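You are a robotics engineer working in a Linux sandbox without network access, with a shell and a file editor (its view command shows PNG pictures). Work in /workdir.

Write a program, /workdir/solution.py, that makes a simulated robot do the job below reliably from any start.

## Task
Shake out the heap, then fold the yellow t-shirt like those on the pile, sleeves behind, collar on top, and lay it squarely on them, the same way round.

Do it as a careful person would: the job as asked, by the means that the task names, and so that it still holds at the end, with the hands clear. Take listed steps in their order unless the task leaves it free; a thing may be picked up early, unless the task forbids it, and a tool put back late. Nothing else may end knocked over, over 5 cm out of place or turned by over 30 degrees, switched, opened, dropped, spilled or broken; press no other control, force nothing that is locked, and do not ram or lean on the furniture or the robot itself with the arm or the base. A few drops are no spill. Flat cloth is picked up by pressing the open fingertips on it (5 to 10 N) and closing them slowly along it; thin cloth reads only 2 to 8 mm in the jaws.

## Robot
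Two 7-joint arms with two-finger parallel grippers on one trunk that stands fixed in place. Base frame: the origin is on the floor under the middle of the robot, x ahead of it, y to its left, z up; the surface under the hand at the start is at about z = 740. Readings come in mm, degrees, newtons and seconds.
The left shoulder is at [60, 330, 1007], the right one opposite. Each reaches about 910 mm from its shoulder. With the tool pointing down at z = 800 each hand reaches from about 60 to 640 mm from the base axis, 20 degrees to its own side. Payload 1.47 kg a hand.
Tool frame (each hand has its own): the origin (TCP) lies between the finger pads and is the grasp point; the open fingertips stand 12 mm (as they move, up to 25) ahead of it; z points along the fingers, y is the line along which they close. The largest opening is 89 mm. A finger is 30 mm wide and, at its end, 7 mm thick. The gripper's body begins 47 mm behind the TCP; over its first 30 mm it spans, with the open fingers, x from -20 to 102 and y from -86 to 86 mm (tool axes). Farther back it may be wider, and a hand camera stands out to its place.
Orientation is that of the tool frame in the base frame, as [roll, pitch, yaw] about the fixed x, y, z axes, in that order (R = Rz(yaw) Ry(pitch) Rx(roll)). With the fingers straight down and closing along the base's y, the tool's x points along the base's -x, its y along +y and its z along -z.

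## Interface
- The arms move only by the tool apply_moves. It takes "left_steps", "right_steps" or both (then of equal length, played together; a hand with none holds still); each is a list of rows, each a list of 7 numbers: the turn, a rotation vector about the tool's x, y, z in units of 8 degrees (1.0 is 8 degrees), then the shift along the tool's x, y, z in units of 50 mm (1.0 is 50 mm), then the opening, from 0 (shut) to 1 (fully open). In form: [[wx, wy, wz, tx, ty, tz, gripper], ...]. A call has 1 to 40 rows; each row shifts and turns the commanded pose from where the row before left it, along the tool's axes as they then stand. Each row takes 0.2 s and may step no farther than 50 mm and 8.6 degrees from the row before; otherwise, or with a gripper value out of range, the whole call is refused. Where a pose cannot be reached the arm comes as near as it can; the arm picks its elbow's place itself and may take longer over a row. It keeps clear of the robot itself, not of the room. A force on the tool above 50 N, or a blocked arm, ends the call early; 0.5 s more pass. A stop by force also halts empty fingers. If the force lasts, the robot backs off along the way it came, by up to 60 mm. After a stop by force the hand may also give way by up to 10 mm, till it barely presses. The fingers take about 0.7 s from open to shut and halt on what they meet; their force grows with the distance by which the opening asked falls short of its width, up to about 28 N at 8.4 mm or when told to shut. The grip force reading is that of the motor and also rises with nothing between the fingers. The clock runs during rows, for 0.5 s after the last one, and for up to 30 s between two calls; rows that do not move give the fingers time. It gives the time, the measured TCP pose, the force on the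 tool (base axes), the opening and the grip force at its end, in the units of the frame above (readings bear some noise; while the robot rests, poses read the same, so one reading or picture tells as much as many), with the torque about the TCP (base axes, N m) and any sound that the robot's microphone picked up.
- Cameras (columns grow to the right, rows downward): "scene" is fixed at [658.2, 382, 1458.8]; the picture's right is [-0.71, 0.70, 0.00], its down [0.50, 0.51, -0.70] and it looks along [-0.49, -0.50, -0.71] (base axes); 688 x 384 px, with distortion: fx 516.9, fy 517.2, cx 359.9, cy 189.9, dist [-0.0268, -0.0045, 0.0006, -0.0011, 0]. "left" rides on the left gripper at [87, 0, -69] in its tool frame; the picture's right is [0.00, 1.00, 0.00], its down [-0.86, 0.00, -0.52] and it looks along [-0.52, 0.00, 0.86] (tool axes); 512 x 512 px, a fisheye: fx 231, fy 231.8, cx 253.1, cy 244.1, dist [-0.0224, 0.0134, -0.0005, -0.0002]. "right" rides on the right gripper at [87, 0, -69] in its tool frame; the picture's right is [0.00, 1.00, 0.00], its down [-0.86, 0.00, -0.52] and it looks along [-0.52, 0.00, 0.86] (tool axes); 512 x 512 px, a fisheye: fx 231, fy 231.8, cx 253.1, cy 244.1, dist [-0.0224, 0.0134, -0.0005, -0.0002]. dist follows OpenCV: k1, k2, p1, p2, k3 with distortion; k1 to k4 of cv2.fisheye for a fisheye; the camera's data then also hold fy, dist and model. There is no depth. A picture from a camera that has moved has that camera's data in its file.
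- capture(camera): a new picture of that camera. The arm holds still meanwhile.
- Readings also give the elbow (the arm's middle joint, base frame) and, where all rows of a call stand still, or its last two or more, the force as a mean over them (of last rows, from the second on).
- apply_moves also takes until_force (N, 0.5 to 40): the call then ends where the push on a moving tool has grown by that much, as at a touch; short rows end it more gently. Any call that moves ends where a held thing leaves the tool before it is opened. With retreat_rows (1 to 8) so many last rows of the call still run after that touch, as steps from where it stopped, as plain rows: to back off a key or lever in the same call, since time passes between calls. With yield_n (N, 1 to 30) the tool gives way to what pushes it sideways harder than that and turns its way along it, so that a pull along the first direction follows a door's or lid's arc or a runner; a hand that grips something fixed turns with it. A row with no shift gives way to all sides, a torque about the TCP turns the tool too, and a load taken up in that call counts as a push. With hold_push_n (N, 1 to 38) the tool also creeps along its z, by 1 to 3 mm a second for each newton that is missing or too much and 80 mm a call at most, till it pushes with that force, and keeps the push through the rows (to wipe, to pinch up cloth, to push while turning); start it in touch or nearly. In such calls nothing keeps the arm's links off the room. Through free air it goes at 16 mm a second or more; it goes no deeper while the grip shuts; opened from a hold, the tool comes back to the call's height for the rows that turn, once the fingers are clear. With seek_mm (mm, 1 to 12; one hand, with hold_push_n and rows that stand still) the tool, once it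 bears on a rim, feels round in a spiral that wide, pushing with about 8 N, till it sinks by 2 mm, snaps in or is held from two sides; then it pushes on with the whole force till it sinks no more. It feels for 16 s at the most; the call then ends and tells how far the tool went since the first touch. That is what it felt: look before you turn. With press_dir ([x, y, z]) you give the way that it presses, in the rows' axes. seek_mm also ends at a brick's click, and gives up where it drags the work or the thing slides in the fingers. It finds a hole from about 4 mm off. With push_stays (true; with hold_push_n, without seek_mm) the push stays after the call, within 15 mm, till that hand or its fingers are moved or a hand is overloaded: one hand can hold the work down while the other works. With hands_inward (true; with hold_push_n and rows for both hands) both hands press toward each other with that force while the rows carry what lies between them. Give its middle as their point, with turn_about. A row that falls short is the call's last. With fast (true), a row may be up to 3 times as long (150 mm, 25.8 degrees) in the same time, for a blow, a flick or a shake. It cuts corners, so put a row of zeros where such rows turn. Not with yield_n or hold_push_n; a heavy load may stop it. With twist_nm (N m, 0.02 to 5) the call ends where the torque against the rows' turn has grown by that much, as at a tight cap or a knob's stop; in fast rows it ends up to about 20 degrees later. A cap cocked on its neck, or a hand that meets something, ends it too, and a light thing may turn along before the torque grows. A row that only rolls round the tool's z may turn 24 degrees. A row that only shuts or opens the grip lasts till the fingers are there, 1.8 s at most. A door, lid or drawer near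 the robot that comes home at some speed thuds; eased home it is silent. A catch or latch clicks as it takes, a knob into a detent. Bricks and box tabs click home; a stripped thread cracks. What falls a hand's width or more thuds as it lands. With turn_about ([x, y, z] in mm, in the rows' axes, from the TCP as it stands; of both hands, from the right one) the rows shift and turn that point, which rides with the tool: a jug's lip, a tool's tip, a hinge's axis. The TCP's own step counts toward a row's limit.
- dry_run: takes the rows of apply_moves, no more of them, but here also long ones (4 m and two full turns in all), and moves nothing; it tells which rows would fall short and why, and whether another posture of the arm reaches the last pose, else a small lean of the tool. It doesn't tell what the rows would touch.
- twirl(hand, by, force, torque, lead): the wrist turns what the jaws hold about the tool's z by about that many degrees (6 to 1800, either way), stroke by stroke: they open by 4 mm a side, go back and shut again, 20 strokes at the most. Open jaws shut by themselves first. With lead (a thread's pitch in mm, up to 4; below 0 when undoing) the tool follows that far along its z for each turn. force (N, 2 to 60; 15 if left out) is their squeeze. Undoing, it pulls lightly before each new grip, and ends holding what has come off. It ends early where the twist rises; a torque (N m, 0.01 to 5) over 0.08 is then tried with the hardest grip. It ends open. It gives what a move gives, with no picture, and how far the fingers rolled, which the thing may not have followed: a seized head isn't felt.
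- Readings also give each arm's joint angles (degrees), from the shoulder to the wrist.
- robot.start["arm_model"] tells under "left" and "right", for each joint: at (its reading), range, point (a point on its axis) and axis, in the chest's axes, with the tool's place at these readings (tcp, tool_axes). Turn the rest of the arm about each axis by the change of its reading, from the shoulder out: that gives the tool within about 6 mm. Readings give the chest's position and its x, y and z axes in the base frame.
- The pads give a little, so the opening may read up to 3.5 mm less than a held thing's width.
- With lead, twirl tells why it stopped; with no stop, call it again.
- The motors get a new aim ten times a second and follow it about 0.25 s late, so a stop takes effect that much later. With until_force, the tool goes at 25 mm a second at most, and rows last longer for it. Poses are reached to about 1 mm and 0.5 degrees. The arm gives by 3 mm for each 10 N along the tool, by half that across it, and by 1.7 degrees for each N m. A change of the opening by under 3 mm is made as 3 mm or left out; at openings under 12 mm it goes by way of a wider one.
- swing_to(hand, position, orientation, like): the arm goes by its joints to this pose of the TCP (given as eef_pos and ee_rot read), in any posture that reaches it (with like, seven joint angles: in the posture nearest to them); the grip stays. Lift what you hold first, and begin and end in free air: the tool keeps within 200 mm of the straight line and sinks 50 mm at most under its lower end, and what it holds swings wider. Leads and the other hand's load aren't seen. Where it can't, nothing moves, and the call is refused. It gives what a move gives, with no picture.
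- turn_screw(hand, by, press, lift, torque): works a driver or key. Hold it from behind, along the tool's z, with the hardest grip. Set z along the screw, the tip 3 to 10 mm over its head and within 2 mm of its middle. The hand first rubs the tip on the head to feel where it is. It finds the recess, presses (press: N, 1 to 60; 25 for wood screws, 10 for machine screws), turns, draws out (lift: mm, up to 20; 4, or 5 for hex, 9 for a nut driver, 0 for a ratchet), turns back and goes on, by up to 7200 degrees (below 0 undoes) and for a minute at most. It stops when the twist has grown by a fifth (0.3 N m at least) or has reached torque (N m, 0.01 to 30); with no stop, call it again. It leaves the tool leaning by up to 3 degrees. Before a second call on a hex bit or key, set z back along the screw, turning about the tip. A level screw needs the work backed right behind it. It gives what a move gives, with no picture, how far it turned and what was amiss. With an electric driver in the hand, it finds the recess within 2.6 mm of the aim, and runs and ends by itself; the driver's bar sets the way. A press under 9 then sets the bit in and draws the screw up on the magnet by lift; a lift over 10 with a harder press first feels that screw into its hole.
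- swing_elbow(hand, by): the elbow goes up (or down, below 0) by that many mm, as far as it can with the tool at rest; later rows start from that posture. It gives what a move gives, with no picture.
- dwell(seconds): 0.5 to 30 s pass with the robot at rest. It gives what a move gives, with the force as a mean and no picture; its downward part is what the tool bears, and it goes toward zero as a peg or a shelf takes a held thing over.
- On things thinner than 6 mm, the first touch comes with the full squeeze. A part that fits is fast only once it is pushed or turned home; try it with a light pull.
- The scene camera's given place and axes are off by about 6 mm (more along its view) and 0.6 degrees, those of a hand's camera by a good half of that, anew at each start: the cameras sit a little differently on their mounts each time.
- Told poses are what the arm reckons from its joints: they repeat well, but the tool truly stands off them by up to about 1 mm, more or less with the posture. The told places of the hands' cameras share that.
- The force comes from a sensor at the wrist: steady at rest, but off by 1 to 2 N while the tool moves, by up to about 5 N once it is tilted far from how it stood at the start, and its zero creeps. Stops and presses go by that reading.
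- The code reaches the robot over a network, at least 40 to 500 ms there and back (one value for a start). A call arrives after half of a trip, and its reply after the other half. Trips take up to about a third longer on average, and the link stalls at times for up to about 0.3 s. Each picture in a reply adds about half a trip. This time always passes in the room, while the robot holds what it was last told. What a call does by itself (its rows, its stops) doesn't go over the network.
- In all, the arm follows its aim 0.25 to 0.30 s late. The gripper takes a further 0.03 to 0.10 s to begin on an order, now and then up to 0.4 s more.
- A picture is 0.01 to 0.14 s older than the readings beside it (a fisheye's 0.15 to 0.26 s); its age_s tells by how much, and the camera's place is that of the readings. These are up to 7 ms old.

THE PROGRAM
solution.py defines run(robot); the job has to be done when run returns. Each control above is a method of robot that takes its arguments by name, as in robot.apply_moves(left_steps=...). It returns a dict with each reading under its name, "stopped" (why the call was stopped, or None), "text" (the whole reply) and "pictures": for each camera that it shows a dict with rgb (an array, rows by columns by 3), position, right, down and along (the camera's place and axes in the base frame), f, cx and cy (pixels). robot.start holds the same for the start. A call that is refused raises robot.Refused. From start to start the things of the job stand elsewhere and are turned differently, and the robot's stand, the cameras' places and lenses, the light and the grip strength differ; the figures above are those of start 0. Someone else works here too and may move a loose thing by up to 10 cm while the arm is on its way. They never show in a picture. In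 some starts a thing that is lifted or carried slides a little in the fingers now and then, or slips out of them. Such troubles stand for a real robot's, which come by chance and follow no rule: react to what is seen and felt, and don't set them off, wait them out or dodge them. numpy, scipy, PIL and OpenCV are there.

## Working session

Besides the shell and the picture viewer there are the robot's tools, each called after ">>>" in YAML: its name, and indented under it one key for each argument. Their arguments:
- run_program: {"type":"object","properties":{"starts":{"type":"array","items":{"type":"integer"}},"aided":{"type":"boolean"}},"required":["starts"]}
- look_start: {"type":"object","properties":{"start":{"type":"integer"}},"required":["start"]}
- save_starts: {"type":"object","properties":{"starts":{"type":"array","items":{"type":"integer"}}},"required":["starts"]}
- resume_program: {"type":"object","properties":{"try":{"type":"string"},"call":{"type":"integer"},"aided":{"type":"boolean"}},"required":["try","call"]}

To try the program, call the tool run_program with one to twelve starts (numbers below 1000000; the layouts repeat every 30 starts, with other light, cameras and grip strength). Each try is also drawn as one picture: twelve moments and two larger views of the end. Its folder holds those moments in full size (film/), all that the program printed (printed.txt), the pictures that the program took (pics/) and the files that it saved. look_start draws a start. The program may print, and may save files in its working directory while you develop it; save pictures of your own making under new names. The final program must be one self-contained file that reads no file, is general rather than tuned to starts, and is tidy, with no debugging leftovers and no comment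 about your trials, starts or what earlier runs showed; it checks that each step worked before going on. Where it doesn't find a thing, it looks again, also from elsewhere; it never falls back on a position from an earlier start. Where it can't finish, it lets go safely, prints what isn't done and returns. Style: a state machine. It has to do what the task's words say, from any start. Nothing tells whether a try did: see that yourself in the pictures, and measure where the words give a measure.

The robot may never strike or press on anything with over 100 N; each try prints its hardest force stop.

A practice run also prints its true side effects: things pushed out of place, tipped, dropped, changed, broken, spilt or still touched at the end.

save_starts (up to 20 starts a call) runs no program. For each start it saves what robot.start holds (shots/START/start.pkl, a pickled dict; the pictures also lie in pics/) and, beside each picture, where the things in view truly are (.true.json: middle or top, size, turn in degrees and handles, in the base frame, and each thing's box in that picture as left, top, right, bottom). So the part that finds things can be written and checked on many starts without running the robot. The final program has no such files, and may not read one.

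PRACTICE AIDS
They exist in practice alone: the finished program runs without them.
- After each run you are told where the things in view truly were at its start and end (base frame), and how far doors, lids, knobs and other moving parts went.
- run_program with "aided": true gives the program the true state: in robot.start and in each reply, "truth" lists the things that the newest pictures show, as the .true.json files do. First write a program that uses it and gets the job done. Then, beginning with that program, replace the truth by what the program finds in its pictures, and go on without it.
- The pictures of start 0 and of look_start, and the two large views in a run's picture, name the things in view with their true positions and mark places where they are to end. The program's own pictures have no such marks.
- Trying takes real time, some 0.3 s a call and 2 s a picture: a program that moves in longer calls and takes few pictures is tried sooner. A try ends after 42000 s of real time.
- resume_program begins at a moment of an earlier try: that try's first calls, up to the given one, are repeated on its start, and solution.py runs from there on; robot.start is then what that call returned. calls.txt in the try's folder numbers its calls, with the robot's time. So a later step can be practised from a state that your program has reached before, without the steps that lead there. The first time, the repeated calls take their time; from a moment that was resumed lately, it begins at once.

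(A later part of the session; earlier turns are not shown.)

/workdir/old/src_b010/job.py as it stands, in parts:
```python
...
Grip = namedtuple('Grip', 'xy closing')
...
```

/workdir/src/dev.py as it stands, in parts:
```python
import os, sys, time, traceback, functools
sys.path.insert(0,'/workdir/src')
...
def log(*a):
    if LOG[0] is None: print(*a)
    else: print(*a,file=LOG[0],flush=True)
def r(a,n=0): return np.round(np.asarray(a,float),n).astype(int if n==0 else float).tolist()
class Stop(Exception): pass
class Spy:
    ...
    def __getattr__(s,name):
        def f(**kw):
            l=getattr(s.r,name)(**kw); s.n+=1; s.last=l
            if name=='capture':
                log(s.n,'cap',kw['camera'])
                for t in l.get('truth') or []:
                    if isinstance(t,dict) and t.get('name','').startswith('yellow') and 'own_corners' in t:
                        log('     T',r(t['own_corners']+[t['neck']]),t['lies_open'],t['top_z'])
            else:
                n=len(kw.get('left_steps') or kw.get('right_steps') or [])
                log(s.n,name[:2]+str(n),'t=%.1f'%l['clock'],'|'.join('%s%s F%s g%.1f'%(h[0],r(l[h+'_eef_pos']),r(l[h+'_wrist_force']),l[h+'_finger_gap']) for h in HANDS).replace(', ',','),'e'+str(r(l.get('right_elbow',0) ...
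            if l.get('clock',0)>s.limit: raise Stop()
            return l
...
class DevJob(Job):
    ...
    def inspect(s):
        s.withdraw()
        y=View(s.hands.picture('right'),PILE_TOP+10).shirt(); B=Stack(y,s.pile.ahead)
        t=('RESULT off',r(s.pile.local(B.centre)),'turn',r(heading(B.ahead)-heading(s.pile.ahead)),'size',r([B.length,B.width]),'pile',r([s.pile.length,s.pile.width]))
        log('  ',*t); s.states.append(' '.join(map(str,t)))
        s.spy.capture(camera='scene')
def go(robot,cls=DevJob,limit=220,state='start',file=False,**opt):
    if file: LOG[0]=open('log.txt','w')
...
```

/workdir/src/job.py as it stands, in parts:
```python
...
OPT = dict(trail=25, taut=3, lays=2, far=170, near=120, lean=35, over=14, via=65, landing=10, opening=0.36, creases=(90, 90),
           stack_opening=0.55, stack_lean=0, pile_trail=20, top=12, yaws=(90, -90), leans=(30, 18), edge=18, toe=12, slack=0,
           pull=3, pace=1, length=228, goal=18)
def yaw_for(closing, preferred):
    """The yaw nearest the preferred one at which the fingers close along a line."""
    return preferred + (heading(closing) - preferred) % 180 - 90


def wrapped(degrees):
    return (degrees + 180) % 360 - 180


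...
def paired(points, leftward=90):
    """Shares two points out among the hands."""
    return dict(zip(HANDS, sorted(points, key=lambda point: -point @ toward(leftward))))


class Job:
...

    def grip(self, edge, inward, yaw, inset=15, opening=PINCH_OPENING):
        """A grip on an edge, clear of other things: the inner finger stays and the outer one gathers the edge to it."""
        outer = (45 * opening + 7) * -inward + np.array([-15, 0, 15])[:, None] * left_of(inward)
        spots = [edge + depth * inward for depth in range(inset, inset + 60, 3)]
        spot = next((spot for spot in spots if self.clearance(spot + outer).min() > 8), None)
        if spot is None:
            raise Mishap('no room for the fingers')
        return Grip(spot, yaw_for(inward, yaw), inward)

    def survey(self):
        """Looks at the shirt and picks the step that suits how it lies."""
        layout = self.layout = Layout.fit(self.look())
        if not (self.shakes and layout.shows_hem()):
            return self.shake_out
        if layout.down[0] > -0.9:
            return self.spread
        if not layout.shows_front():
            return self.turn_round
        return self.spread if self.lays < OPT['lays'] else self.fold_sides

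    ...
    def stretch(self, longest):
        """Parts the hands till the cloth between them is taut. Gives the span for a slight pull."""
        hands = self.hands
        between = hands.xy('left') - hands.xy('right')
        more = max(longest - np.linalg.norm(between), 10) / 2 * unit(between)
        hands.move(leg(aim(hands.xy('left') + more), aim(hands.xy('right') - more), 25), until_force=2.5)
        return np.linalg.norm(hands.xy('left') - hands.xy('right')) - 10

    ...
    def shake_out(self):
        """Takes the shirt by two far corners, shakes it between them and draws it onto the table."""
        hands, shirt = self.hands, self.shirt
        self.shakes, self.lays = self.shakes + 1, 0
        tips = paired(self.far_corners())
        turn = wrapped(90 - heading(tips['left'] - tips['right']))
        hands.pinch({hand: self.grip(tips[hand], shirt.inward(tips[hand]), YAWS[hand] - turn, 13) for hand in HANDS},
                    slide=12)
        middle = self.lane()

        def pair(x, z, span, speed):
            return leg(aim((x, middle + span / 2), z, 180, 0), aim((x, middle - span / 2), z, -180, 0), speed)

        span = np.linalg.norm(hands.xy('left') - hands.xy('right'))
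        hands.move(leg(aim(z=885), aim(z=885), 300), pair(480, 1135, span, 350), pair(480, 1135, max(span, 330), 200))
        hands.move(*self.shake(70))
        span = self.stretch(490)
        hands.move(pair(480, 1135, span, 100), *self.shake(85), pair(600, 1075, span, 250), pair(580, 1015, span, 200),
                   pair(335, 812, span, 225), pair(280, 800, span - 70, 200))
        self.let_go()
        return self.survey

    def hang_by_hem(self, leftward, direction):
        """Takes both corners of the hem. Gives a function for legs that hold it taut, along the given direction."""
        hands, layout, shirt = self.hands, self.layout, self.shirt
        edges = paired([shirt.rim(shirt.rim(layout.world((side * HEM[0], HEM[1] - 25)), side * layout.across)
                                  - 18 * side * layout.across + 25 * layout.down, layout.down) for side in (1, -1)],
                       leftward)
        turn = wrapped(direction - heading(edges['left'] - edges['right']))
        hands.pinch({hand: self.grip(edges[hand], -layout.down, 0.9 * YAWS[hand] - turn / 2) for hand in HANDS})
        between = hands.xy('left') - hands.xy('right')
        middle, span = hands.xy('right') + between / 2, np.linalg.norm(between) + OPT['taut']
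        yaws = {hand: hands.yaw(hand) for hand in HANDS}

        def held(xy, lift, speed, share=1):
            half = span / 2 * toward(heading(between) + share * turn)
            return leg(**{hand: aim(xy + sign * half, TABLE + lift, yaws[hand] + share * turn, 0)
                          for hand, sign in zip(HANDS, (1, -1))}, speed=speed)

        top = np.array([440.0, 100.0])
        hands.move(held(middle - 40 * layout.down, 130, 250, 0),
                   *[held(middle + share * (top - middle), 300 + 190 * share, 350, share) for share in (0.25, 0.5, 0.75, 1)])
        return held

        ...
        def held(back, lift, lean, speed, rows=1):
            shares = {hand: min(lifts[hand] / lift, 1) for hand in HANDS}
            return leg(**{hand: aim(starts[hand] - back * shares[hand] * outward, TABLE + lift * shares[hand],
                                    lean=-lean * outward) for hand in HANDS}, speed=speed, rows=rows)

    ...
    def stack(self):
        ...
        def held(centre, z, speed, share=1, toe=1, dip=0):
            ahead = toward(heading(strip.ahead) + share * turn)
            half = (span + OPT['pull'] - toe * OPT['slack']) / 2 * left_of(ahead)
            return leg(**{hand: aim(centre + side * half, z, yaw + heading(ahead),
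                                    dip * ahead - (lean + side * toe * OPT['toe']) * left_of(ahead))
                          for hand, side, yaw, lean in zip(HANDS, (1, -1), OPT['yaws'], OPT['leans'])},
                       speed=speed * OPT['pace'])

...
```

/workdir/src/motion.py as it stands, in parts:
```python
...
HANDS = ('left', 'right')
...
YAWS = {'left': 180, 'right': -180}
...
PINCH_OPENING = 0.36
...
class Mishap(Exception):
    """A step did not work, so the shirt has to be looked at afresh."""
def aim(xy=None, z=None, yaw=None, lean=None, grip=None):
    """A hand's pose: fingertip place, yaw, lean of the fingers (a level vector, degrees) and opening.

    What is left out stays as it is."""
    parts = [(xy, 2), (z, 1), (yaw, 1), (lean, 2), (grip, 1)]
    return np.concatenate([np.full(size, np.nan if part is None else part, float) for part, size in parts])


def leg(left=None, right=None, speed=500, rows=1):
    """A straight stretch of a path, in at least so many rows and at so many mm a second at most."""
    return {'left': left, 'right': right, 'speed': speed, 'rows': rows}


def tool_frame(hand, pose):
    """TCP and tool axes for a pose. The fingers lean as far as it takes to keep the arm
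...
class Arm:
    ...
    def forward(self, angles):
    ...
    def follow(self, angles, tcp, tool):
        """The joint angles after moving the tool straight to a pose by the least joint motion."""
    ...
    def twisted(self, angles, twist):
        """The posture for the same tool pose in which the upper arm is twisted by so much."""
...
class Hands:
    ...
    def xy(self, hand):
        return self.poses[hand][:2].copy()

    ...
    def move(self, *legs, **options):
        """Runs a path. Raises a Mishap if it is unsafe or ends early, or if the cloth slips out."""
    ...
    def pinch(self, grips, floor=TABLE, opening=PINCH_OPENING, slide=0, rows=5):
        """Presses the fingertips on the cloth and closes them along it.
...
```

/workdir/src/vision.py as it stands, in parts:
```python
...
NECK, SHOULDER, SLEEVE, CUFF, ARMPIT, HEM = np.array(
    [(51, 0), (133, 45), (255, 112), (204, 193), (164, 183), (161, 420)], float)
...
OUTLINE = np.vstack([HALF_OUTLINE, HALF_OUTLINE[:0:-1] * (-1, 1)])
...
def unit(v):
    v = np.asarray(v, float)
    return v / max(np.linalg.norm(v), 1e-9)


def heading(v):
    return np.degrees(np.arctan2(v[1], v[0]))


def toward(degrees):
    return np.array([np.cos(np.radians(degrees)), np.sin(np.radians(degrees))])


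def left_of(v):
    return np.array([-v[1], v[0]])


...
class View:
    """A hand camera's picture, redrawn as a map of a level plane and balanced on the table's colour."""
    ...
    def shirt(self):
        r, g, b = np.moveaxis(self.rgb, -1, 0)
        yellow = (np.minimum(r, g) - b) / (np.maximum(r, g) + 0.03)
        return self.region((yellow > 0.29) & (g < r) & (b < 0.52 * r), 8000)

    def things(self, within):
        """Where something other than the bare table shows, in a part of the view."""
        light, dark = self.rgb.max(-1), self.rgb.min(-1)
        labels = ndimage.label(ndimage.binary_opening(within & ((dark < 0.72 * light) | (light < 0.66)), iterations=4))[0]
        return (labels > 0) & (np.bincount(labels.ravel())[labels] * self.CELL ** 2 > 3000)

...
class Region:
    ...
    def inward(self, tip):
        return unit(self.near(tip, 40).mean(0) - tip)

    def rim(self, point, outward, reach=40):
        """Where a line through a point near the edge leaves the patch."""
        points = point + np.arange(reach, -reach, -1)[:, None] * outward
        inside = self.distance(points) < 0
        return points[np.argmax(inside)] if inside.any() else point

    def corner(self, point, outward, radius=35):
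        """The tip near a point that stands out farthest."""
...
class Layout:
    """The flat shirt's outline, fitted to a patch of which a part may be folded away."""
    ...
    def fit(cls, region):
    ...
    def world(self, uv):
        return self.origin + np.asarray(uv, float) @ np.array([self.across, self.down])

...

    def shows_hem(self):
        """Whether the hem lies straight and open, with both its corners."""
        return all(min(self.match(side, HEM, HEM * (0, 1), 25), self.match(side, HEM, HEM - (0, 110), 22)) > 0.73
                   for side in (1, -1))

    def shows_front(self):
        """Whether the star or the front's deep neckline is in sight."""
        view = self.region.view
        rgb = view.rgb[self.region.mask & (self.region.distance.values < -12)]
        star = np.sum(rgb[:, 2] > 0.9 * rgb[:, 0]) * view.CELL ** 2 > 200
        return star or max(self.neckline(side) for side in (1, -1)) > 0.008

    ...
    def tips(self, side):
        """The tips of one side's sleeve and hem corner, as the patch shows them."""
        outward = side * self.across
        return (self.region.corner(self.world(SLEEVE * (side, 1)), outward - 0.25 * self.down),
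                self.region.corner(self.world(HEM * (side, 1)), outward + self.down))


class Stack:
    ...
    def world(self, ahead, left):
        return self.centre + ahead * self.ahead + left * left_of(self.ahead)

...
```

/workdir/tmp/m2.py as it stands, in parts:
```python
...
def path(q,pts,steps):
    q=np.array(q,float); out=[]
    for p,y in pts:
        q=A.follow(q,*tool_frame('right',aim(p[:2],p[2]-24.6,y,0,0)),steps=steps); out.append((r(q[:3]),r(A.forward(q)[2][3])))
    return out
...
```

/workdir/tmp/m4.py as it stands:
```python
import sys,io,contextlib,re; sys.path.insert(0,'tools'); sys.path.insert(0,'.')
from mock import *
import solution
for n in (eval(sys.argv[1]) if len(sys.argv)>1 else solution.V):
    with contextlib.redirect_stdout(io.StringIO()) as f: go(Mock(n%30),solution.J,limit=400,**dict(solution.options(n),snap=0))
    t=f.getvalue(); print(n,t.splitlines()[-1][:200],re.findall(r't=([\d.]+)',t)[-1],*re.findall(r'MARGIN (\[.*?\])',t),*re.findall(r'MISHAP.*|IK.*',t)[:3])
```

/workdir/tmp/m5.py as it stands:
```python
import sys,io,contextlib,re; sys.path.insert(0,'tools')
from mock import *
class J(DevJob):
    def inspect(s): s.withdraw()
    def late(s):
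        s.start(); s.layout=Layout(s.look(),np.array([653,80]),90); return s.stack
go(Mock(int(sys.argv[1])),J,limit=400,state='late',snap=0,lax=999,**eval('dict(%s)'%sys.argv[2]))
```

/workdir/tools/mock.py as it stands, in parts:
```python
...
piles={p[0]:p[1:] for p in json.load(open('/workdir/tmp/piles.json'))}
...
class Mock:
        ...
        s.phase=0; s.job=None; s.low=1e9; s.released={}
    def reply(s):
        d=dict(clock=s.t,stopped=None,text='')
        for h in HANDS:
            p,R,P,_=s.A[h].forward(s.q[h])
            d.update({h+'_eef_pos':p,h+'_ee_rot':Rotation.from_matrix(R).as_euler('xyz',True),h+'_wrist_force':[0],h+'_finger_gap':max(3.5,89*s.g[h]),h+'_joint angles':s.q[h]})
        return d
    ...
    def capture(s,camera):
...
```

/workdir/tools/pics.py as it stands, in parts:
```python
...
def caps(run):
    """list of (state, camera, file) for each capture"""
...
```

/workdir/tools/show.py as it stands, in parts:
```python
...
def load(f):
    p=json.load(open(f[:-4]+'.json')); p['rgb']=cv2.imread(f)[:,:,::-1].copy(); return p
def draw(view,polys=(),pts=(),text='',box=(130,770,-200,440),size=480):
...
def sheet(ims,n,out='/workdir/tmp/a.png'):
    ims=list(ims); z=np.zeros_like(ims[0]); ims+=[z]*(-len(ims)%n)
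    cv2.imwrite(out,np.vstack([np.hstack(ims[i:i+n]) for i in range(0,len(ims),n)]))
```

```bash
cd /workdir; cat > tmp/n4.py <<'E'
import sys; sys.path.insert(0,'tools')
from mock import *
M=Mock(21); A=M.A['left']
for n in (21,25,17,2,4):
  x,y,hd=piles[n]; ah=toward(hd)
  for lean in (5,20,35):
    p=np.array([x,y])-95*ah+75*left_of(ah)
    pose=aim(p,794,270+hd,-lean*left_of(ah),0)
    q=A.follow(POSTURES['left'],*tool_frame('left',aim((425,155),1000,270,(0,-lean),0)))
    q=A.follow(q,*tool_frame('left',aim(p+250*ah,1030,270+hd,-lean*left_of(ah),0)))
    q=A.follow(q,*tool_frame('left',pose))
    print(n,lean,r(q),[ (t,r(A.twisted(q,t)[[4,5,6]]),r(A.forward(A.twisted(q,t))[2][3])) for t in (-60,-30,30)])
E
python tmp/n4.py
```

```text
21 5 [62, 49, 15, 71, -14, 56, 191] [(-60, [56, 69, 160], [36, 51, 1107]), (-30, [27, 58, 171], [85, 70, 1149]), (30, [-27, 59, 197], [195, 106, 1149])]
21 20 [65, 39, 8, 95, -13, 27, 193] [(-60, [66, 46, 148], [-14, 73, 1137]), (-30, [33, 31, 164], [59, 95, 1190]), (30, [-37, 32, 208], [199, 140, 1190])]
21 35 [78, 36, -6, 110, 2, -1, 184] [(-60, [69, 11, 134], [29, 98, 1190]), (-30, [64, 9, 136], [38, 100, 1194]), (30, [-61, 8, 234], [182, 144, 1205])]
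25 5 [59, 42, 17, 85, -16, 51, 203] [(-60, [53, 64, 166], [10, 66, 1136]), (-30, [24, 52, 180], [73, 90, 1182]), (30, [-27, 53, 209], [195, 131, 1182])]
25 20 [61, 34, 11, 104, -24, 25, 212] [(-60, [62, 40, 158], [-31, 91, 1159]), (-30, [25, 25, 179], [53, 115, 1213]), (30, [-43, 31, 223], [191, 159, 1212])]
25 35 [84, 32, -17, 116, -35, -1, 230] [(-60, [-5, -3, 204], [72, 129, 1226]), (-30, [-5, -3, 204], [72, 129, 1226]), (30, [-83, 19, 260], [197, 171, 1218])]
17 5 [60, 43, 17, 84, -15, 51, 192] [(-60, [54, 65, 157], [6, 66, 1133]), (-30, [25, 53, 170], [68, 88, 1180]), (30, [-26, 53, 198], [190, 126, 1180])]
17 20 [64, 34, 10, 104, -15, 23, 195] [(-60, [66, 42, 145], [-32, 91, 1159]), (-30, [32, 27, 163], [49, 114, 1211]), (30, [-38, 28, 209], [190, 156, 1211])]
17 35 [79, 32, -6, 118, 1, -4, 185] [(-60, [6, -4, 180], [100, 135, 1228]), (-30, [6, -4, 180], [100, 135, 1228]), (30, [-5, -4, 190], [106, 136, 1228])]
2 5 [63, 50, 14, 70, -11, 56, 174] [(-60, [57, 71, 144], [37, 50, 1106]), (-30, [28, 59, 154], [84, 68, 1147]), (30, [-26, 59, 181], [193, 104, 1147])]
2 20 [64, 39, 8, 94, -1, 27, 167] [(-60, [71, 51, 129], [-6, 71, 1137]), (-30, [41, 35, 141], [63, 93, 1187]), (30, [-27, 30, 183], [202, 141, 1188])]
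2 35 [63, 37, 11, 108, 25, 2, 142] [(-60, [97, 40, 107], [-29, 82, 1146]), (-30, [78, 20, 108], [48, 101, 1196]), (30, [-28, 3, 185], [195, 150, 1201])]
4 5 [51, 26, 18, 111, -12, 39, 185] [(-60, [48, 52, 146], [-5, 118, 1206]), (-30, [21, 41, 163], [71, 151, 1244]), (30, [-20, 41, 190], [178, 195, 1244])]
4 20 [54, 20, 12, 128, -9, 14, 183] [(-60, [65, 31, 131], [-18, 144, 1226]), (-30, [35, 17, 150], [63, 174, 1261]), (30, [-29, 16, 197], [169, 219, 1261])]
4 35 [48, 22, 27, 136, 41, -15, 136] [(-60, [-61, -17, 234], [115, 179, 1258]), (-30, [-61, -17, 234], [115, 179, 1258]), (30, [46, -15, 132], [147, 199, 1260])]
```

```bash
cd /workdir; for n in 2 10 21; do python tmp/m5.py $n "yaws=(270,-90),leans=(15,4),toe=12" | cut -c1-200 | tail -n +11 | head -9; done;  python tmp/m5.py 21 "yaws=(90,-90),leans=(32,20),toe=6" | cut -c1-200 | tail -n +11
```

```text
7 ap6 t=6.6 l[424,157,774] F[0] g49.0|r[425,-1,775] F[0] g49.0 e0 j[20,25,24] m[28,98,35]  
8 ap11 t=9.6 l[426,157,770] F[0] g3.5|r[428,-1,771] F[0] g3.5 e0 j[20,26,23] m[28,162,35]  
9 ap8 t=12.0 l[426,163,993] F[0] g3.5|r[428,-8,995] F[0] g3.5 e0 j[4,-1,34] m[42,117,35]  
   MARGIN [72, -26, 31]  (12, 8, [129, -354, 1296], [-20, 4, 1, 99, 7, 80, -116]) 
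10 ap12 t=15.2 l[511,-288,1039] F[0] g3.5|r[529,-459,1042] F[0] g3.5 e0 j[-20,4,1] m[72,-26,31]  
   MARGIN [31, -45, 7]  (10, 8, [29, -321, 1303], [-25, -16, -5, 150, 6, 51, -131]) 
11 ap15 t=19.0 l[268,-319,818] F[0] g3.5|r[284,-479,819] F[0] g3.5 e0 j[-32,-26,-1] m[31,-45,7]  
   MARGIN [31, -10, 6]  (3, 8, [-12, -288, 1293], [-32, -27, -2, 166, -6, 43, -125]) 
12 ap3 t=20.4 l[256,-321,832] F[0] g26.7|r[274,-482,833] F[0] g26.7 e0 j[-32,-27,-2] m[31,-10,6]  
7 ap6 t=6.6 l[424,157,774] F[0] g49.0|r[425,-1,775] F[0] g49.0 e0 j[20,25,24] m[28,98,35]  
8 ap11 t=9.6 l[426,157,770] F[0] g3.5|r[428,-1,771] F[0] g3.5 e0 j[20,26,23] m[28,162,35]  
9 ap8 t=12.0 l[426,163,993] F[0] g3.5|r[428,-8,995] F[0] g3.5 e0 j[4,-1,34] m[42,117,35]  
   MARGIN [72, -50, 41]  (12, 8, [113, -352, 1299], [-21, 1, -2, 103, 8, 79, -111]) 
10 ap12 t=15.2 l[514,-309,1038] F[0] g3.5|r[508,-483,1042] F[0] g3.5 e0 j[-21,1,-2] m[72,-50,41]  
   MARGIN [34, -49, 12]  (1, 8, [107, -350, 1300], [-21, 0, -2, 107, 8, 76, -112]) 
11 ap15 t=19.0 l[270,-304,818] F[0] g3.5|r[265,-467,818] F[0] g3.5 e0 j[-31,-26,-1] m[34,-49,12]  
   MARGIN [34, -11, 12]  (3, 8, [-13, -289, 1293], [-31, -26, -2, 165, -5, 51, -117]) 
12 ap3 t=20.4 l[258,-304,832] F[0] g26.7|r[254,-467,832] F[0] g26.7 e0 j[-31,-27,-2] m[34,-11,12]  
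7 ap6 t=6.6 l[424,157,774] F[0] g49.0|r[425,-1,775] F[0] g49.0 e0 j[20,25,24] m[28,98,35]  
8 ap11 t=9.6 l[426,157,770] F[0] g3.5|r[428,-1,771] F[0] g3.5 e0 j[20,26,23] m[28,162,35]  
9 ap8 t=12.0 l[426,163,993] F[0] g3.5|r[428,-8,995] F[0] g3.5 e0 j[4,-1,34] m[42,117,35]  
10 ap12 t=15.2 l[500,-218,1040] F[0] g3.5|r[564,-377,1042] F[0] g3.5 e0 j[-17,9,9] m[71,58,14]  
   MARGIN [31, -9, -16]  (10, 8, [62, -329, 1305], [-24, -10, 2, 144, 8, 52, -139]) (15, 'left', [65, 41, 9, 90, -11, 36, 191])
11 ap15 t=19.0 l[274,-314,818] F[0] g3.5|r[334,-464,819] F[0] g3.5 e0 j[-28,-18,4] m[31,-9,-16]  
   MARGIN [31, 6, -17]  (3, 4, [5, -298, 1298], [-29, -22, 2, 165, -3, 35, -136]) (3, 'left', [66, 39, 9, 89, -11, 37, 192])
12 ap3 t=20.4 l[263,-319,832] F[0] g26.7|r[323,-468,833] F[0] g26.7 e0 j[-29,-22,2] m[31,6,-17]  
== inspect
   MARGIN [8, 101, 34] (6, 9, 10, [424, 128, 878, 26], [424, 85, 845, 20])  
7 ap6 t=6.6 l[424,164,771] F[0] g49.0|r[425,6,773] F[0] g49.0 e0 j[24,35,28] m[8,101,34]  
   MARGIN [8, 190, 37] (1, 9, 10, [424, 128, 878, 26], [424, 85, 845, 20])  
8 ap11 t=9.6 l[426,164,767] F[0] g3.5|r[427,6,769] F[0] g3.5 e0 j[24,36,28] m[8,190,37]  
9 ap8 t=12.0 l[426,167,990] F[0] g3.5|r[427,2,995] F[0] g3.5 e0 j[16,14,35] m[14,145,35]  
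10 ap12 t=15.2 l[499,-214,1037] F[0] g3.5|r[560,-368,1042] F[0] g3.5 e0 j[-11,0,13] m[17,86,43]  
   MARGIN [10, 35, 9] (15, 9, 10, [285, -341, 922, 26], [302, -384, 889, 20])  
11 ap15 t=19.0 l[271,-308,815] F[0] g3.5|r[331,-458,817] F[0] g3.5 e0 j[-29,-23,8] m[10,35,9]  
   MARGIN [10, 29, 9] (1, 9, 10, [285, -341, 922, 26], [302, -384, 889, 20])  
12 ap3 t=20.4 l[260,-313,829] F[0] g26.7|r[322,-463,832] F[0] g26.7 e0 j[-24,-27,3] m[10,29,9]  
== inspect
13 ap7 t=22.6 l[390,110,1160] F[0] g32.0|r[420,-200,1125] F[0] g32.0 e0 j[-28,-23,37] m[13,42,19]  
14 sw0 t=24.4 l[390,110,1160] F[0] g32.0|r[420,-200,1125] F[0] g32.0 e0 j[1,-18,15]   
15 sw0 t=26.2 l[390,110,1160] F[0] g32.0|r[420,-200,1125] F[0] g32.0 e0 j[1,-18,15]   
lat sta ins
```

```bash
cd /workdir; cut -c1-200 runs/014_start53/log.txt | sed -n 14,45p; python tools/ov.py 014 "(53,)" 8 0 b; cat tools/ov.py; cat tools/show.py
```

```text
6 ap7 t=12.9 l[331,156,770] F[0,0,1] g31.9|r[442,-29,770] F[0,0,1] g31.9 e[212,-268,1255] j[15,24,23] m[97,100,20]  
7 ap8 t=15.2 l[339,143,767] F[-1,2,7] g2.3|r[442,-15,767] F[0,-1,6] g2.0 e[217,-262,1251] j[16,25,23] m[70,146,22]  
8 ap10 t=18.1 l[481,264,1156] F[0,0,0] g2.3|r[479,-64,1156] F[0,0,0] g2.0 e[141,-293,1291] j[10,8,25] m[61,122,25]  
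9 ap8 t=20.6 l[481,263,1156] F[0,0,0] g2.3|r[480,-64,1157] F[0,0,0] g2.0 e[142,-292,1291] j[11,8,24] m[210,117,73]  
10 ap16 t=24.5 l[481,344,1156] F[0,-1,0] g2.3|r[479,-143,1157] F[0,2,0] g2.0 e[103,-309,1301] j[5,-1,19] m[220,106,80]  
11 ap24 t=30.1 l[282,304,825] F[0,0,0] g2.3|r[280,-106,823] F[0,0,0] g2.0 e[11,-314,1300] j[15,-17,33] m[285,99,15]  
12 ap2 t=31.6 l[284,304,838] F[0,0,0] g19.1|r[281,-105,838] F[0,0,0] g19.1 e[-2,-319,1298] j[16,-20,32] m[285,96,15]  
== survey
13 ap5 t=34.1 l[388,110,1160] F[0,0,0] g32.5|r[420,-199,1125] F[0,0,0] g32.5 e[18,-323,1302] j[6,-18,12] m[194,84,23]  
14 cap left
     T [[575, 268, 747], [584, -51, 744], [300, -135, 753], [297, 324, 741], [390, 97, 746]] 0.7 770.0
   box [423, 96] 2 [311, 446] fill 72
   fit 667 area 1005 [155, 100, 272] front False hem True [[1, 8, 10, 10], [0, 0, 10, 10]] folds [([146, 174], 150), ([128, 172], 137)]
== spread
15 ap6 t=37.8 l[530,246,770] F[0,0,0] g32.5|r[563,-36,770] F[0,0,0] g32.5 e[265,-256,1210] j[16,37,16] m[57,97,55]  
16 ap8 t=40.1 l[519,245,767] F[2,0,8] g7.2|r[551,-35,767] F[1,0,7] g3.5 e[260,-256,1215] j[16,36,16] m[57,158,52]  
17 ap10 t=43.0 l[432,242,1252] F[-1,0,0] g4.1|r[452,-43,1252] F[-1,0,1] g3.2 e[160,-274,1282] j[18,13,24] m[58,131,48]  
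18 ap32 t=50.4 l[251,241,776] F[0,0,1] g3.5|r[272,-43,775] F[0,1,2] g3.2 e[104,-283,1298] j[22,3,31] m[54,122,7]  
19 ap4 t=52.0 l[224,241,790] F[0,0,0] g19.7|r[243,-43,789] F[0,0,0] g19.1 e[71,-293,1302] j[24,-4,34] m[49,121,7]  
== survey
20 ap6 t=54.8 l[393,110,1156] F[0,0,0] g31.9|r[421,-200,1122] F[0,0,0] g32.5 e[19,-311,1301] j[-3,-18,18] m[47,77,19]  
21 sw0 t=56.8 l[390,110,1159] F[0,0,0] g31.9|r[421,-200,1121] F[0,0,0] g32.5 e[18,-311,1301] j[-3,-18,18]   
22 cap left
     T [[279, 265, 751], [286, -46, 756], [580, -92, 746], [490, 310, 744], [624, 156, 742]] 0.84 772.0
   box [434, 102] 4 [387, 403] fill 79
   fit 656 area 1224 [636, 172, 100] front True hem False [[0, 0, 4, 0], [10, 10, 10, 5]] folds [([141, 156], 33), ([241, 128], 45)]
== shake_out
23 ap7 t=59.9 l[248,250,772] F[0,0,2] g31.9|r[563,-89,767] F[0,0,5] g32.5 e[265,-288,1219] j[6,35,21] m[221,104,8]  
24 ap8 t=62.2 l[257,240,769] F[-1,1,7] g2.0|r[558,-76,767] F[0,-1,7] g2.3 e[264,-283,1218] j[8,35,21] m[307,126,7]  
25 ap9 t=64.8 l[479,320,1157] F[0,0,0] g2.0|r[479,-118,1156] F[0,0,0] g2.3 e[114,-306,1299] j[3,2,24] m[252,109,13]  
26 ap8 t=67.9 l[478,320,1156] F[0,0,0] g2.0|r[479,-119,1156] F[0,0,0] g2.3 e[113,-306,1299] j[4,1,23] m[319,108,72]  
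27 ap6 t=69.8 l[479,346,1156] F[0,-1,0] g2.0|r[479,-145,1156] F[0,1,0] g2.3 e[102,-309,1301] j[2,-1,21] m[327,106,83]  
import sys; sys.path.insert(0,'/workdir/tools')
from pics import *
b=sys.argv[1]; ns=eval(sys.argv[2]); N=int(sys.argv[3]) if len(sys.argv)>3 else 8; first=int(sys.argv[4]) if len(sys.argv)>4 else 1
ims=[]; S=2000//N
for n in ns:
    C=[c for c in caps(f'/workdir/runs/{b}_start{n}') if c[1]=='left'][first:]
    row=[cv2.resize(tile(c,S,box=(150,730,-180,400)),(S,S)) for c in C[:N]]
    row+= [np.zeros((S,S,3),'u1')]*(N-len(row)); ims+=row
sheet(ims,N,'/workdir/tmp/%s.png'%(sys.argv[5] if len(sys.argv)>5 else 'a'))
import sys; sys.path.insert(0,'/workdir/src'); sys.path.insert(0,'/workdir/tools')
import numpy as np, cv2, json
def load(f):
    p=json.load(open(f[:-4]+'.json')); p['rgb']=cv2.imread(f)[:,:,::-1].copy(); return p
def draw(view,polys=(),pts=(),text='',box=(130,770,-200,440),size=480):
    im=np.clip(view.rgb*200,0,255).astype('u1')*view.seen[...,None]
    k=size/(box[1]-box[0]); W=int((box[3]-box[2])*k)
    def px(p): p=np.asarray(p,float); return np.stack([(box[3]-p[...,1])*k,(box[1]-p[...,0])*k],-1)
    c,r=np.meshgrid(np.arange(W),np.arange(size))
    X=box[1]-r/k; Y=box[3]-c/k
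    im=cv2.remap(im,((Y-view.ORIGIN[1])/view.CELL).astype('f4'),((X-view.ORIGIN[0])/view.CELL).astype('f4'),cv2.INTER_CUBIC)
    for x in range(200,800,100):
        r=int((box[1]-x)*k)
        if 0<=r<size: im[r,::8]=(0,255,255); cv2.putText(im,str(x),(2,r-2),0,.35,(0,255,255),1)
    for y in range(-500,500,100):
        c=int((box[3]-y)*k)
        if 0<=c<W: im[::8,c]=(0,255,255); cv2.putText(im,str(y),(c+2,10),0,.35,(0,255,255),1)
    for p,col in polys: cv2.polylines(im,[np.round(px(p)*8).astype('i4')],True,col,1,cv2.LINE_AA,3)
    for p,col in pts: cv2.circle(im,tuple(np.round(px(p)).astype(int).tolist()),3,col,-1)
    for i,t in enumerate(text.split('\n')[::-1]): cv2.putText(im,t,(30,size-6-14*i),0,.45,(255,0,255),1,cv2.LINE_AA)
    return im[:,:,::-1]
def sheet(ims,n,out='/workdir/tmp/a.png'):
    ims=list(ims); z=np.zeros_like(ims[0]); ims+=[z]*(-len(ims)%n)
    cv2.imwrite(out,np.vstack([np.hstack(ims[i:i+n]) for i in range(0,len(ims),n)]))
```

View /workdir/tmp/b.png

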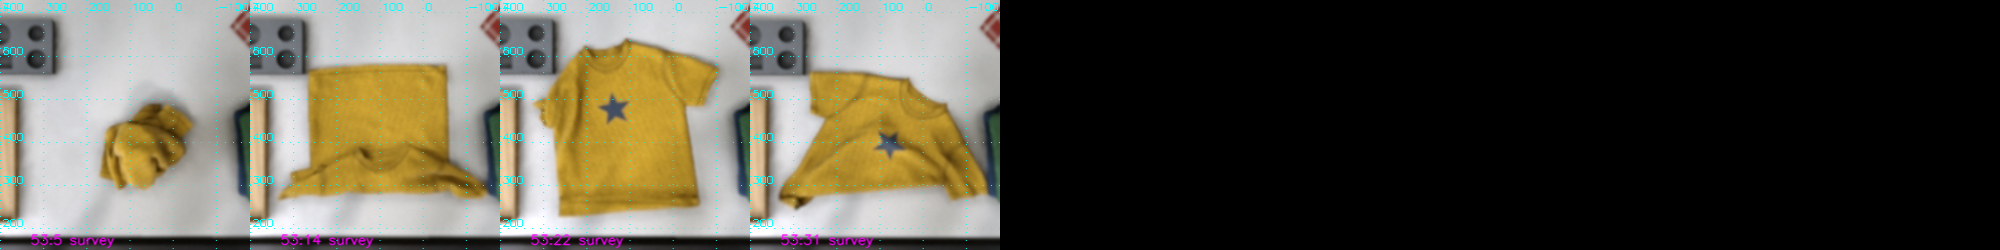

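```bash
cd /workdir; cat tmp/c1.py; python - <<'E'
import re
s=open('src/vision.py').read()
a=s.index('    def shows_hem(self):'); b=s.index('    def shows_front(self):')
s=s[:a]+'''    def hem(self):
        """The hem's two corners, if it lies straight and open."""
        region = self.region
        corners = [region.corner(self.world(HEM * (side, 1)), side * self.across + self.down, 70) for side in (1, -1)]
        if any(corner is None for corner in corners) or not 275 < np.linalg.norm(corners[0] - corners[1]) < 350:
            return None
        down = left_of(unit(corners[0] - corners[1]))
        lines = [np.linspace(*corners, 20), *(np.linspace(corner, corner - 100 * down, 8) for corner in corners)]
        return corners if np.abs(region.distance(np.vstack(lines))).max() < 24 else None

'''+s[a:]
open('src/vision.py','w').write(s)
E
cat > tmp/c2.py <<'E'
import sys; sys.path.insert(0,'/workdir/tools')
from pics import *
import pickle
ims=[]; k=0
for b in sys.argv[1].split(','):
  for run in sorted(glob.glob(f'/workdir/runs/{b}_start*')):
    for c in [c for c in caps(run) if c[1]=='left' and c[0] in('survey','turn_round')][1:]:
        v=View(load(c[2])); R=v.shirt()
        if R is None: continue
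        L=Layout.fit(R); h=L.hem(); o=L.shows_hem(); k+=1
        if (h is not None)!=o or not o:
            ims.append(cv2.resize(np.ascontiguousarray(draw(v,[(L.world(OUTLINE),(255,0,0))],[(p,(0,0,255)) for p in h or []],'%s:%d new%d old%d'%(run[-11:],c[3],h is not None,o),box=(150,730,-180,400),size=280)),(280,280)))
print(k,len(ims)); sheet(ims[:35],7,'/workdir/tmp/a.png')
E
python tmp/c2.py 012,013,014
```

```text
import sys,pickle; sys.path.insert(0,'/workdir/tools')
from pics import *
out=[]
for n in (31,32,33,34,36,37,38,41,44,47,48,55):
    for c in caps(f'/workdir/runs/013_start{n}')[2:]:
        if c[1]=='left' and c[0] in('survey','turn_round'):
            R=View(load(c[2])).shirt(); L=Layout.fit(R)
            h=lambda t,u:min(min(L.match(sd,HEM,HEM*(0,1),t),L.match(sd,HEM,HEM-(0,110),u)) for sd in(1,-1))
            print(n,c[3],round(L.score),round(R.area/100),np.round(L.pose),'hem %.2f %.2f %.2f'%(h(12,14),h(20,20),h(25,25)),'side',[round(L.match(sd,ARMPIT,HEM,14),1) for sd in(1,-1)],'sh',[round(L.match(sd,NECK,SHOULDER,8),1) for sd in(1,-1)])
89 21
```

View /workdir/tmp/a.png

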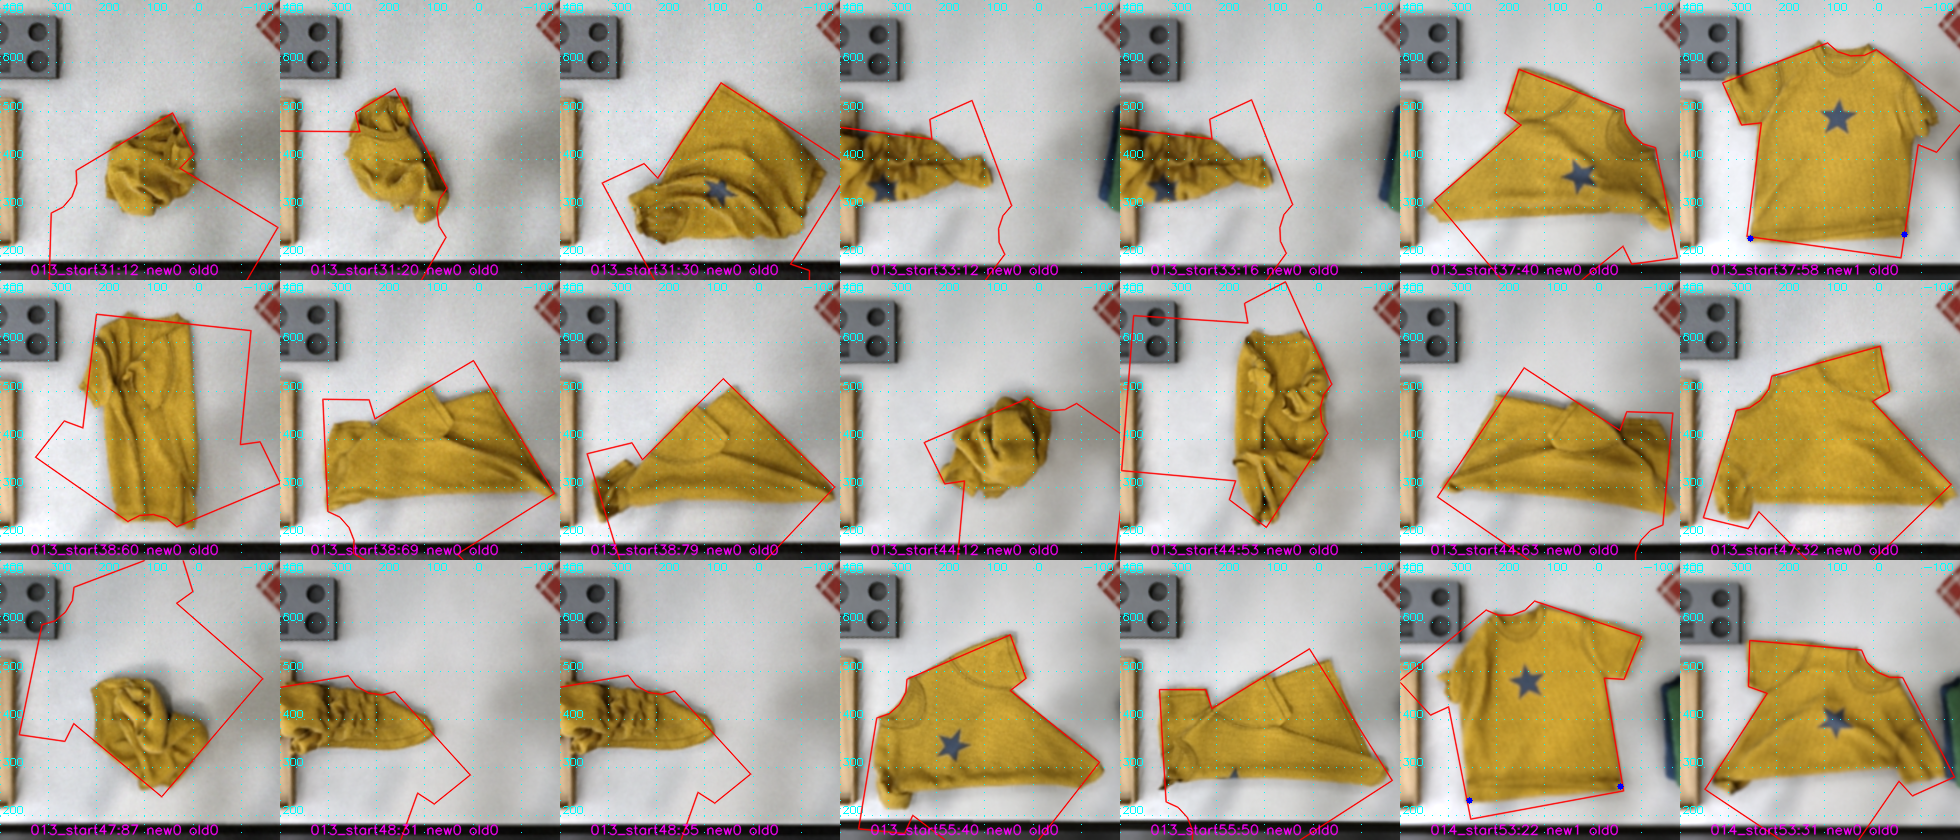

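```bash
cd /workdir; python - <<'E'
s=open('src/vision.py').read()
a=s.index('    def shows_hem(self):'); b=s.index('    def shows_front(self):')
s=s[:a]+s[b:]
open('src/vision.py','w').write(s)

s=open('src/job.py').read()
s=s.replace("layout.shows_hem()","layout.hem()")
a=s.index('    def grip(self'); b=s.index('    def survey(self')
s=s[:a]+'''    def grips(self, choices):
        """The first set of grips that leaves the outer fingers clear of other things."""
        for grips in choices:
            fingers = [grip.xy - (45 * PINCH_OPENING + 7) * grip.inward + side * left_of(grip.inward)
                       for grip in grips.values() for side in (-15, 0, 15)]
            if self.clearance(fingers).min() > 8:
                return grips
        raise Mishap('there is no room for the fingers')

'''+s[b:]
s=s.replace('''        hands.pinch({hand: self.grip(tips[hand], shirt.inward(tips[hand]), YAWS[hand] - turn, 13) for hand in HANDS},
                    slide=12)
''','''        inward = {hand: shirt.inward(tips[hand]) for hand in HANDS}
        hands.pinch(self.grips({hand: Grip(tips[hand] + depth * inward[hand], yaw_for(inward[hand], YAWS[hand] - turn),
                                           inward[hand]) for hand in HANDS} for depth in range(13, 80, 3)), slide=12)
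''')
a=s.index("        hands, layout, shirt = self.hands, self.layout, self.shirt\n        edges = paired("); b=s.index("        between = hands.xy('left') - hands.xy('right')\n        middle, span = hands.xy('right') + between / 2, np.linalg.norm(between) + OPT")
s=s[:a]+'''        hands, shirt, hem = self.hands, self.shirt, self.layout.hem()
        down, corners = left_of(unit(hem[0] - hem[1])), paired(hem, leftward)
        turn = wrapped(direction - heading(corners['left'] - corners['right']))
        hands.pinch(self.grips({hand: Grip(shirt.rim(corner + inset * unit(np.mean(hem, axis=0) - corner), down) - 15 * down,
                                           yaw_for(down, 0.9 * YAWS[hand] - turn / 2), -down)
                                for hand, corner in corners.items()} for inset in range(17, 70, 4)))
'''+s[b:]
s=s.replace("held(middle - 40 * layout.down, 130, 250, 0)","held(middle - 40 * down, 130, 250, 0)")
s=s.replace("dip * ahead - (lean + side * toe * OPT['toe']) * left_of(ahead))\n                          for hand, side, yaw, lean in zip(HANDS, (1, -1), OPT['yaws'], OPT['leans'])}",
            "dip * ahead - (lean + side * toe * most) * left_of(ahead))\n                          for hand, side, yaw, lean, most in zip(HANDS, (1, -1), OPT['yaws'], OPT['leans'], OPT['toes'])}")
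s=s.replace("toe=12,","toes=(12, 12),")
open('src/job.py','w').write(s)

s=open('src/dev.py').read()
s=s.replace("L.shows_hem()","bool(L.hem())").replace("t['lies_open'],t['top_z'])","t['lies_open'],t['top_z'],'C',r(t['corners']))")
s=s.replace("""        s.spy.capture(camera='scene')
def go""","""        log('TRUTH',json.dumps([t for t in s.spy.last.get('truth') or [] if 'shirt' in t['name']]))
        s.spy.capture(camera='scene')
        if OPT.get('snap',1):
            s.hands.move(leg(right=aim(s.pile.centre+(-87,0),1010))); s.spy.capture(camera='right')
def go""").replace("import os, sys,","import json, os, sys,")
open('src/dev.py','w').write(s)
E
grep -n "hem()" src/*.py
cat > solution.py <<'E'
import sys; sys.path.insert(0,'/workdir/src')
from dev import *
O=dict(yaws=(270,-90),leans=(15,4))
V={31:dict(), 
   41:dict(sides=(-1,1)),
   48:dict(toes=(0,0),creases=(78,90)),
   53:dict(toes=(22,24),leans=(32,20)),
   36:dict(edge=32,leans=(42,22),toes=(4,16)),
   33:dict(O,toes=(15,15)),
   35:dict(O,leans=(26,4),edge=35,toes=(5,10)),
   50:dict(O,toes=(0,0),sides=(-1,1)),
   37:dict(slack=24),
   40:dict(pace=1.7),
   51:dict(stack_opening=.75),
   44:dict(creases=(76,88),sides=(-1,1))}
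class J(DevJob):
    def shake_out(s):
        if s.shakes>=2: raise Stop()
        return super().shake_out()
def options(n): return dict(V[n],lax=(12,8,6))
def run(robot):
    go(robot,J,limit=165,file=True,**options(int(os.getcwd().split('start')[-1])))
E
sed -i 's/^for n in (eval/BASE=dict(OPT)\nfor n in (eval/; s/^    with contextlib.redirect_stdout(io.StringIO()) as f: go(Mock(n%30)/    OPT.clear(); OPT.update(BASE)\n    with contextlib.redirect_stdout(io.StringIO()) as f: go(Mock(n%30,n%30 in (0,2,4,9,10,13,14,15,16,17,21,26,28,29))/' tmp/m4.py
sed -i "s/def reply(s):/def reply(s):\n        pass/" tools/mock.py; python tmp/m4.py
```

```text
src/dev.py:59:        log('   fit',round(L.score),'area',round(s.shirt.area/100),r(L.pose),'front',L.shows_front(),'hem',bool(L.hem()),[[r(10*L.match(sd,a,b,11)) for a,b in((NECK,SLEEVE),(SLEEVE,CUFF),(ARMPIT,HEM),(HEM,HEM*(0,1)))] for sd in(1,-1)],'folds',[(r(f[0]),r(f[1])) if f else None for f in (L.side_fold(1),L.side_fold(-1))])
src/job.py:127:        if not (self.shakes and layout.hem()):
src/job.py:187:        hands, shirt, hem = self.hands, self.shirt, self.layout.hem()
src/job.py:226:        return self.spread(180) if self.layout.hem() else self.shake_out
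31 sta so spr spr fs sta ins RESULT off [0, 0] turn 0 size [223, 188] pile [223, 188] 114.2 [5, 101, 34] [5, 186, 37] [11, 129, 35] [8, 82, 11] [8, 126, 11]
41 sta so spr spr fs sta ins RESULT off [0, 0] turn 0 size [222, 186] pile [222, 186] 114.2 [5, 96, 34] [5, 191, 37] [11, 132, 35] [9, 83, 10] [9, 108, 10]
48 sta so spr spr fs sta ins RESULT off [0, 0] turn 0 size [222, 188] pile [222, 188] 114.2 [5, 100, 34] [5, 186, 37] [6, 156, 35] [7, 40, 47] [7, 33, 12] [7, 27, 12]
53 sta so spr spr fs sta ins RESULT off [0, 0] turn 0 size [223, 188] pile [223, 188] 112.0 [7, 102, 34] [7, 203, 36] [9, 88, 11] [9, 160, 11]
36 sta so spr spr fs sta ins RESULT off [0, 0] turn 0 size [221, 187] pile [221, 187] 114.4 [1, 102, 26] [1, 210, 26] [6, 137, 28] [6, 83, 44] [2, 85, 15] [2, 134, 14] [7, 134, 20] [7, 134, 20]
33 sta so spr spr fs sta ins RESULT off [0, 0] turn 0 size [222, 188] pile [222, 188] 112.6
35 sta so spr spr fs sta ins RESULT off [0, 0] turn 0 size [222, 186] pile [222, 186] 112.6 [3, 95, 14] [-4, 116, 14] [3, 118, 23] [3, 118, 23]
50 sta so spr spr fs sta ins RESULT off [0, 0] turn 0 size [222, 187] pile [222, 187] 112.2
37 sta so spr spr fs sta ins RESULT off [0, 0] turn 0 size [222, 187] pile [222, 187] 113.6 [5, 101, 34] [5, 188, 36] [4, 135, 35] [4, 97, 43] [4, 98, 13]
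40 sta so spr tr fs sta ins RESULT off [0, 0] turn 0 size [223, 188] pile [223, 188] 128.6 [5, 100, 34] [5, 186, 37] [22, 8, 46] [7, 9, 11] [7, 25, 11]
51 sta so spr tr fs sta ins RESULT off [0, 0] turn 0 size [222, 187] pile [222, 187] 131.4 [5, 100, 34] [5, 185, 37] [11, 129, 35] [7, 33, 9] [7, 28, 9] [8, 39, 19] [8, 39, 19]
44 sta so spr tr fs sta ins RESULT off [0, 0] turn 0 size [221, 187] pile [221, 187] 131.4 [5, 96, 34] [5, 190, 37] [11, 131, 35] [9, 82, 12] [9, 112, 12]
```

```bash
cd /workdir; sed -i 's/leans=(26,4),edge=35,toes=(5,10)/leans=(30,4),edge=35,toes=(3,10)/' solution.py; python tmp/m4.py "(35,)"
```

```text
35 sta so spr spr fs sta ins RESULT off [0, 0] turn 0 size [222, 186] pile [222, 186] 112.6 [7, 95, 14] [0, 116, 14] [7, 118, 23] [7, 118, 23]
```

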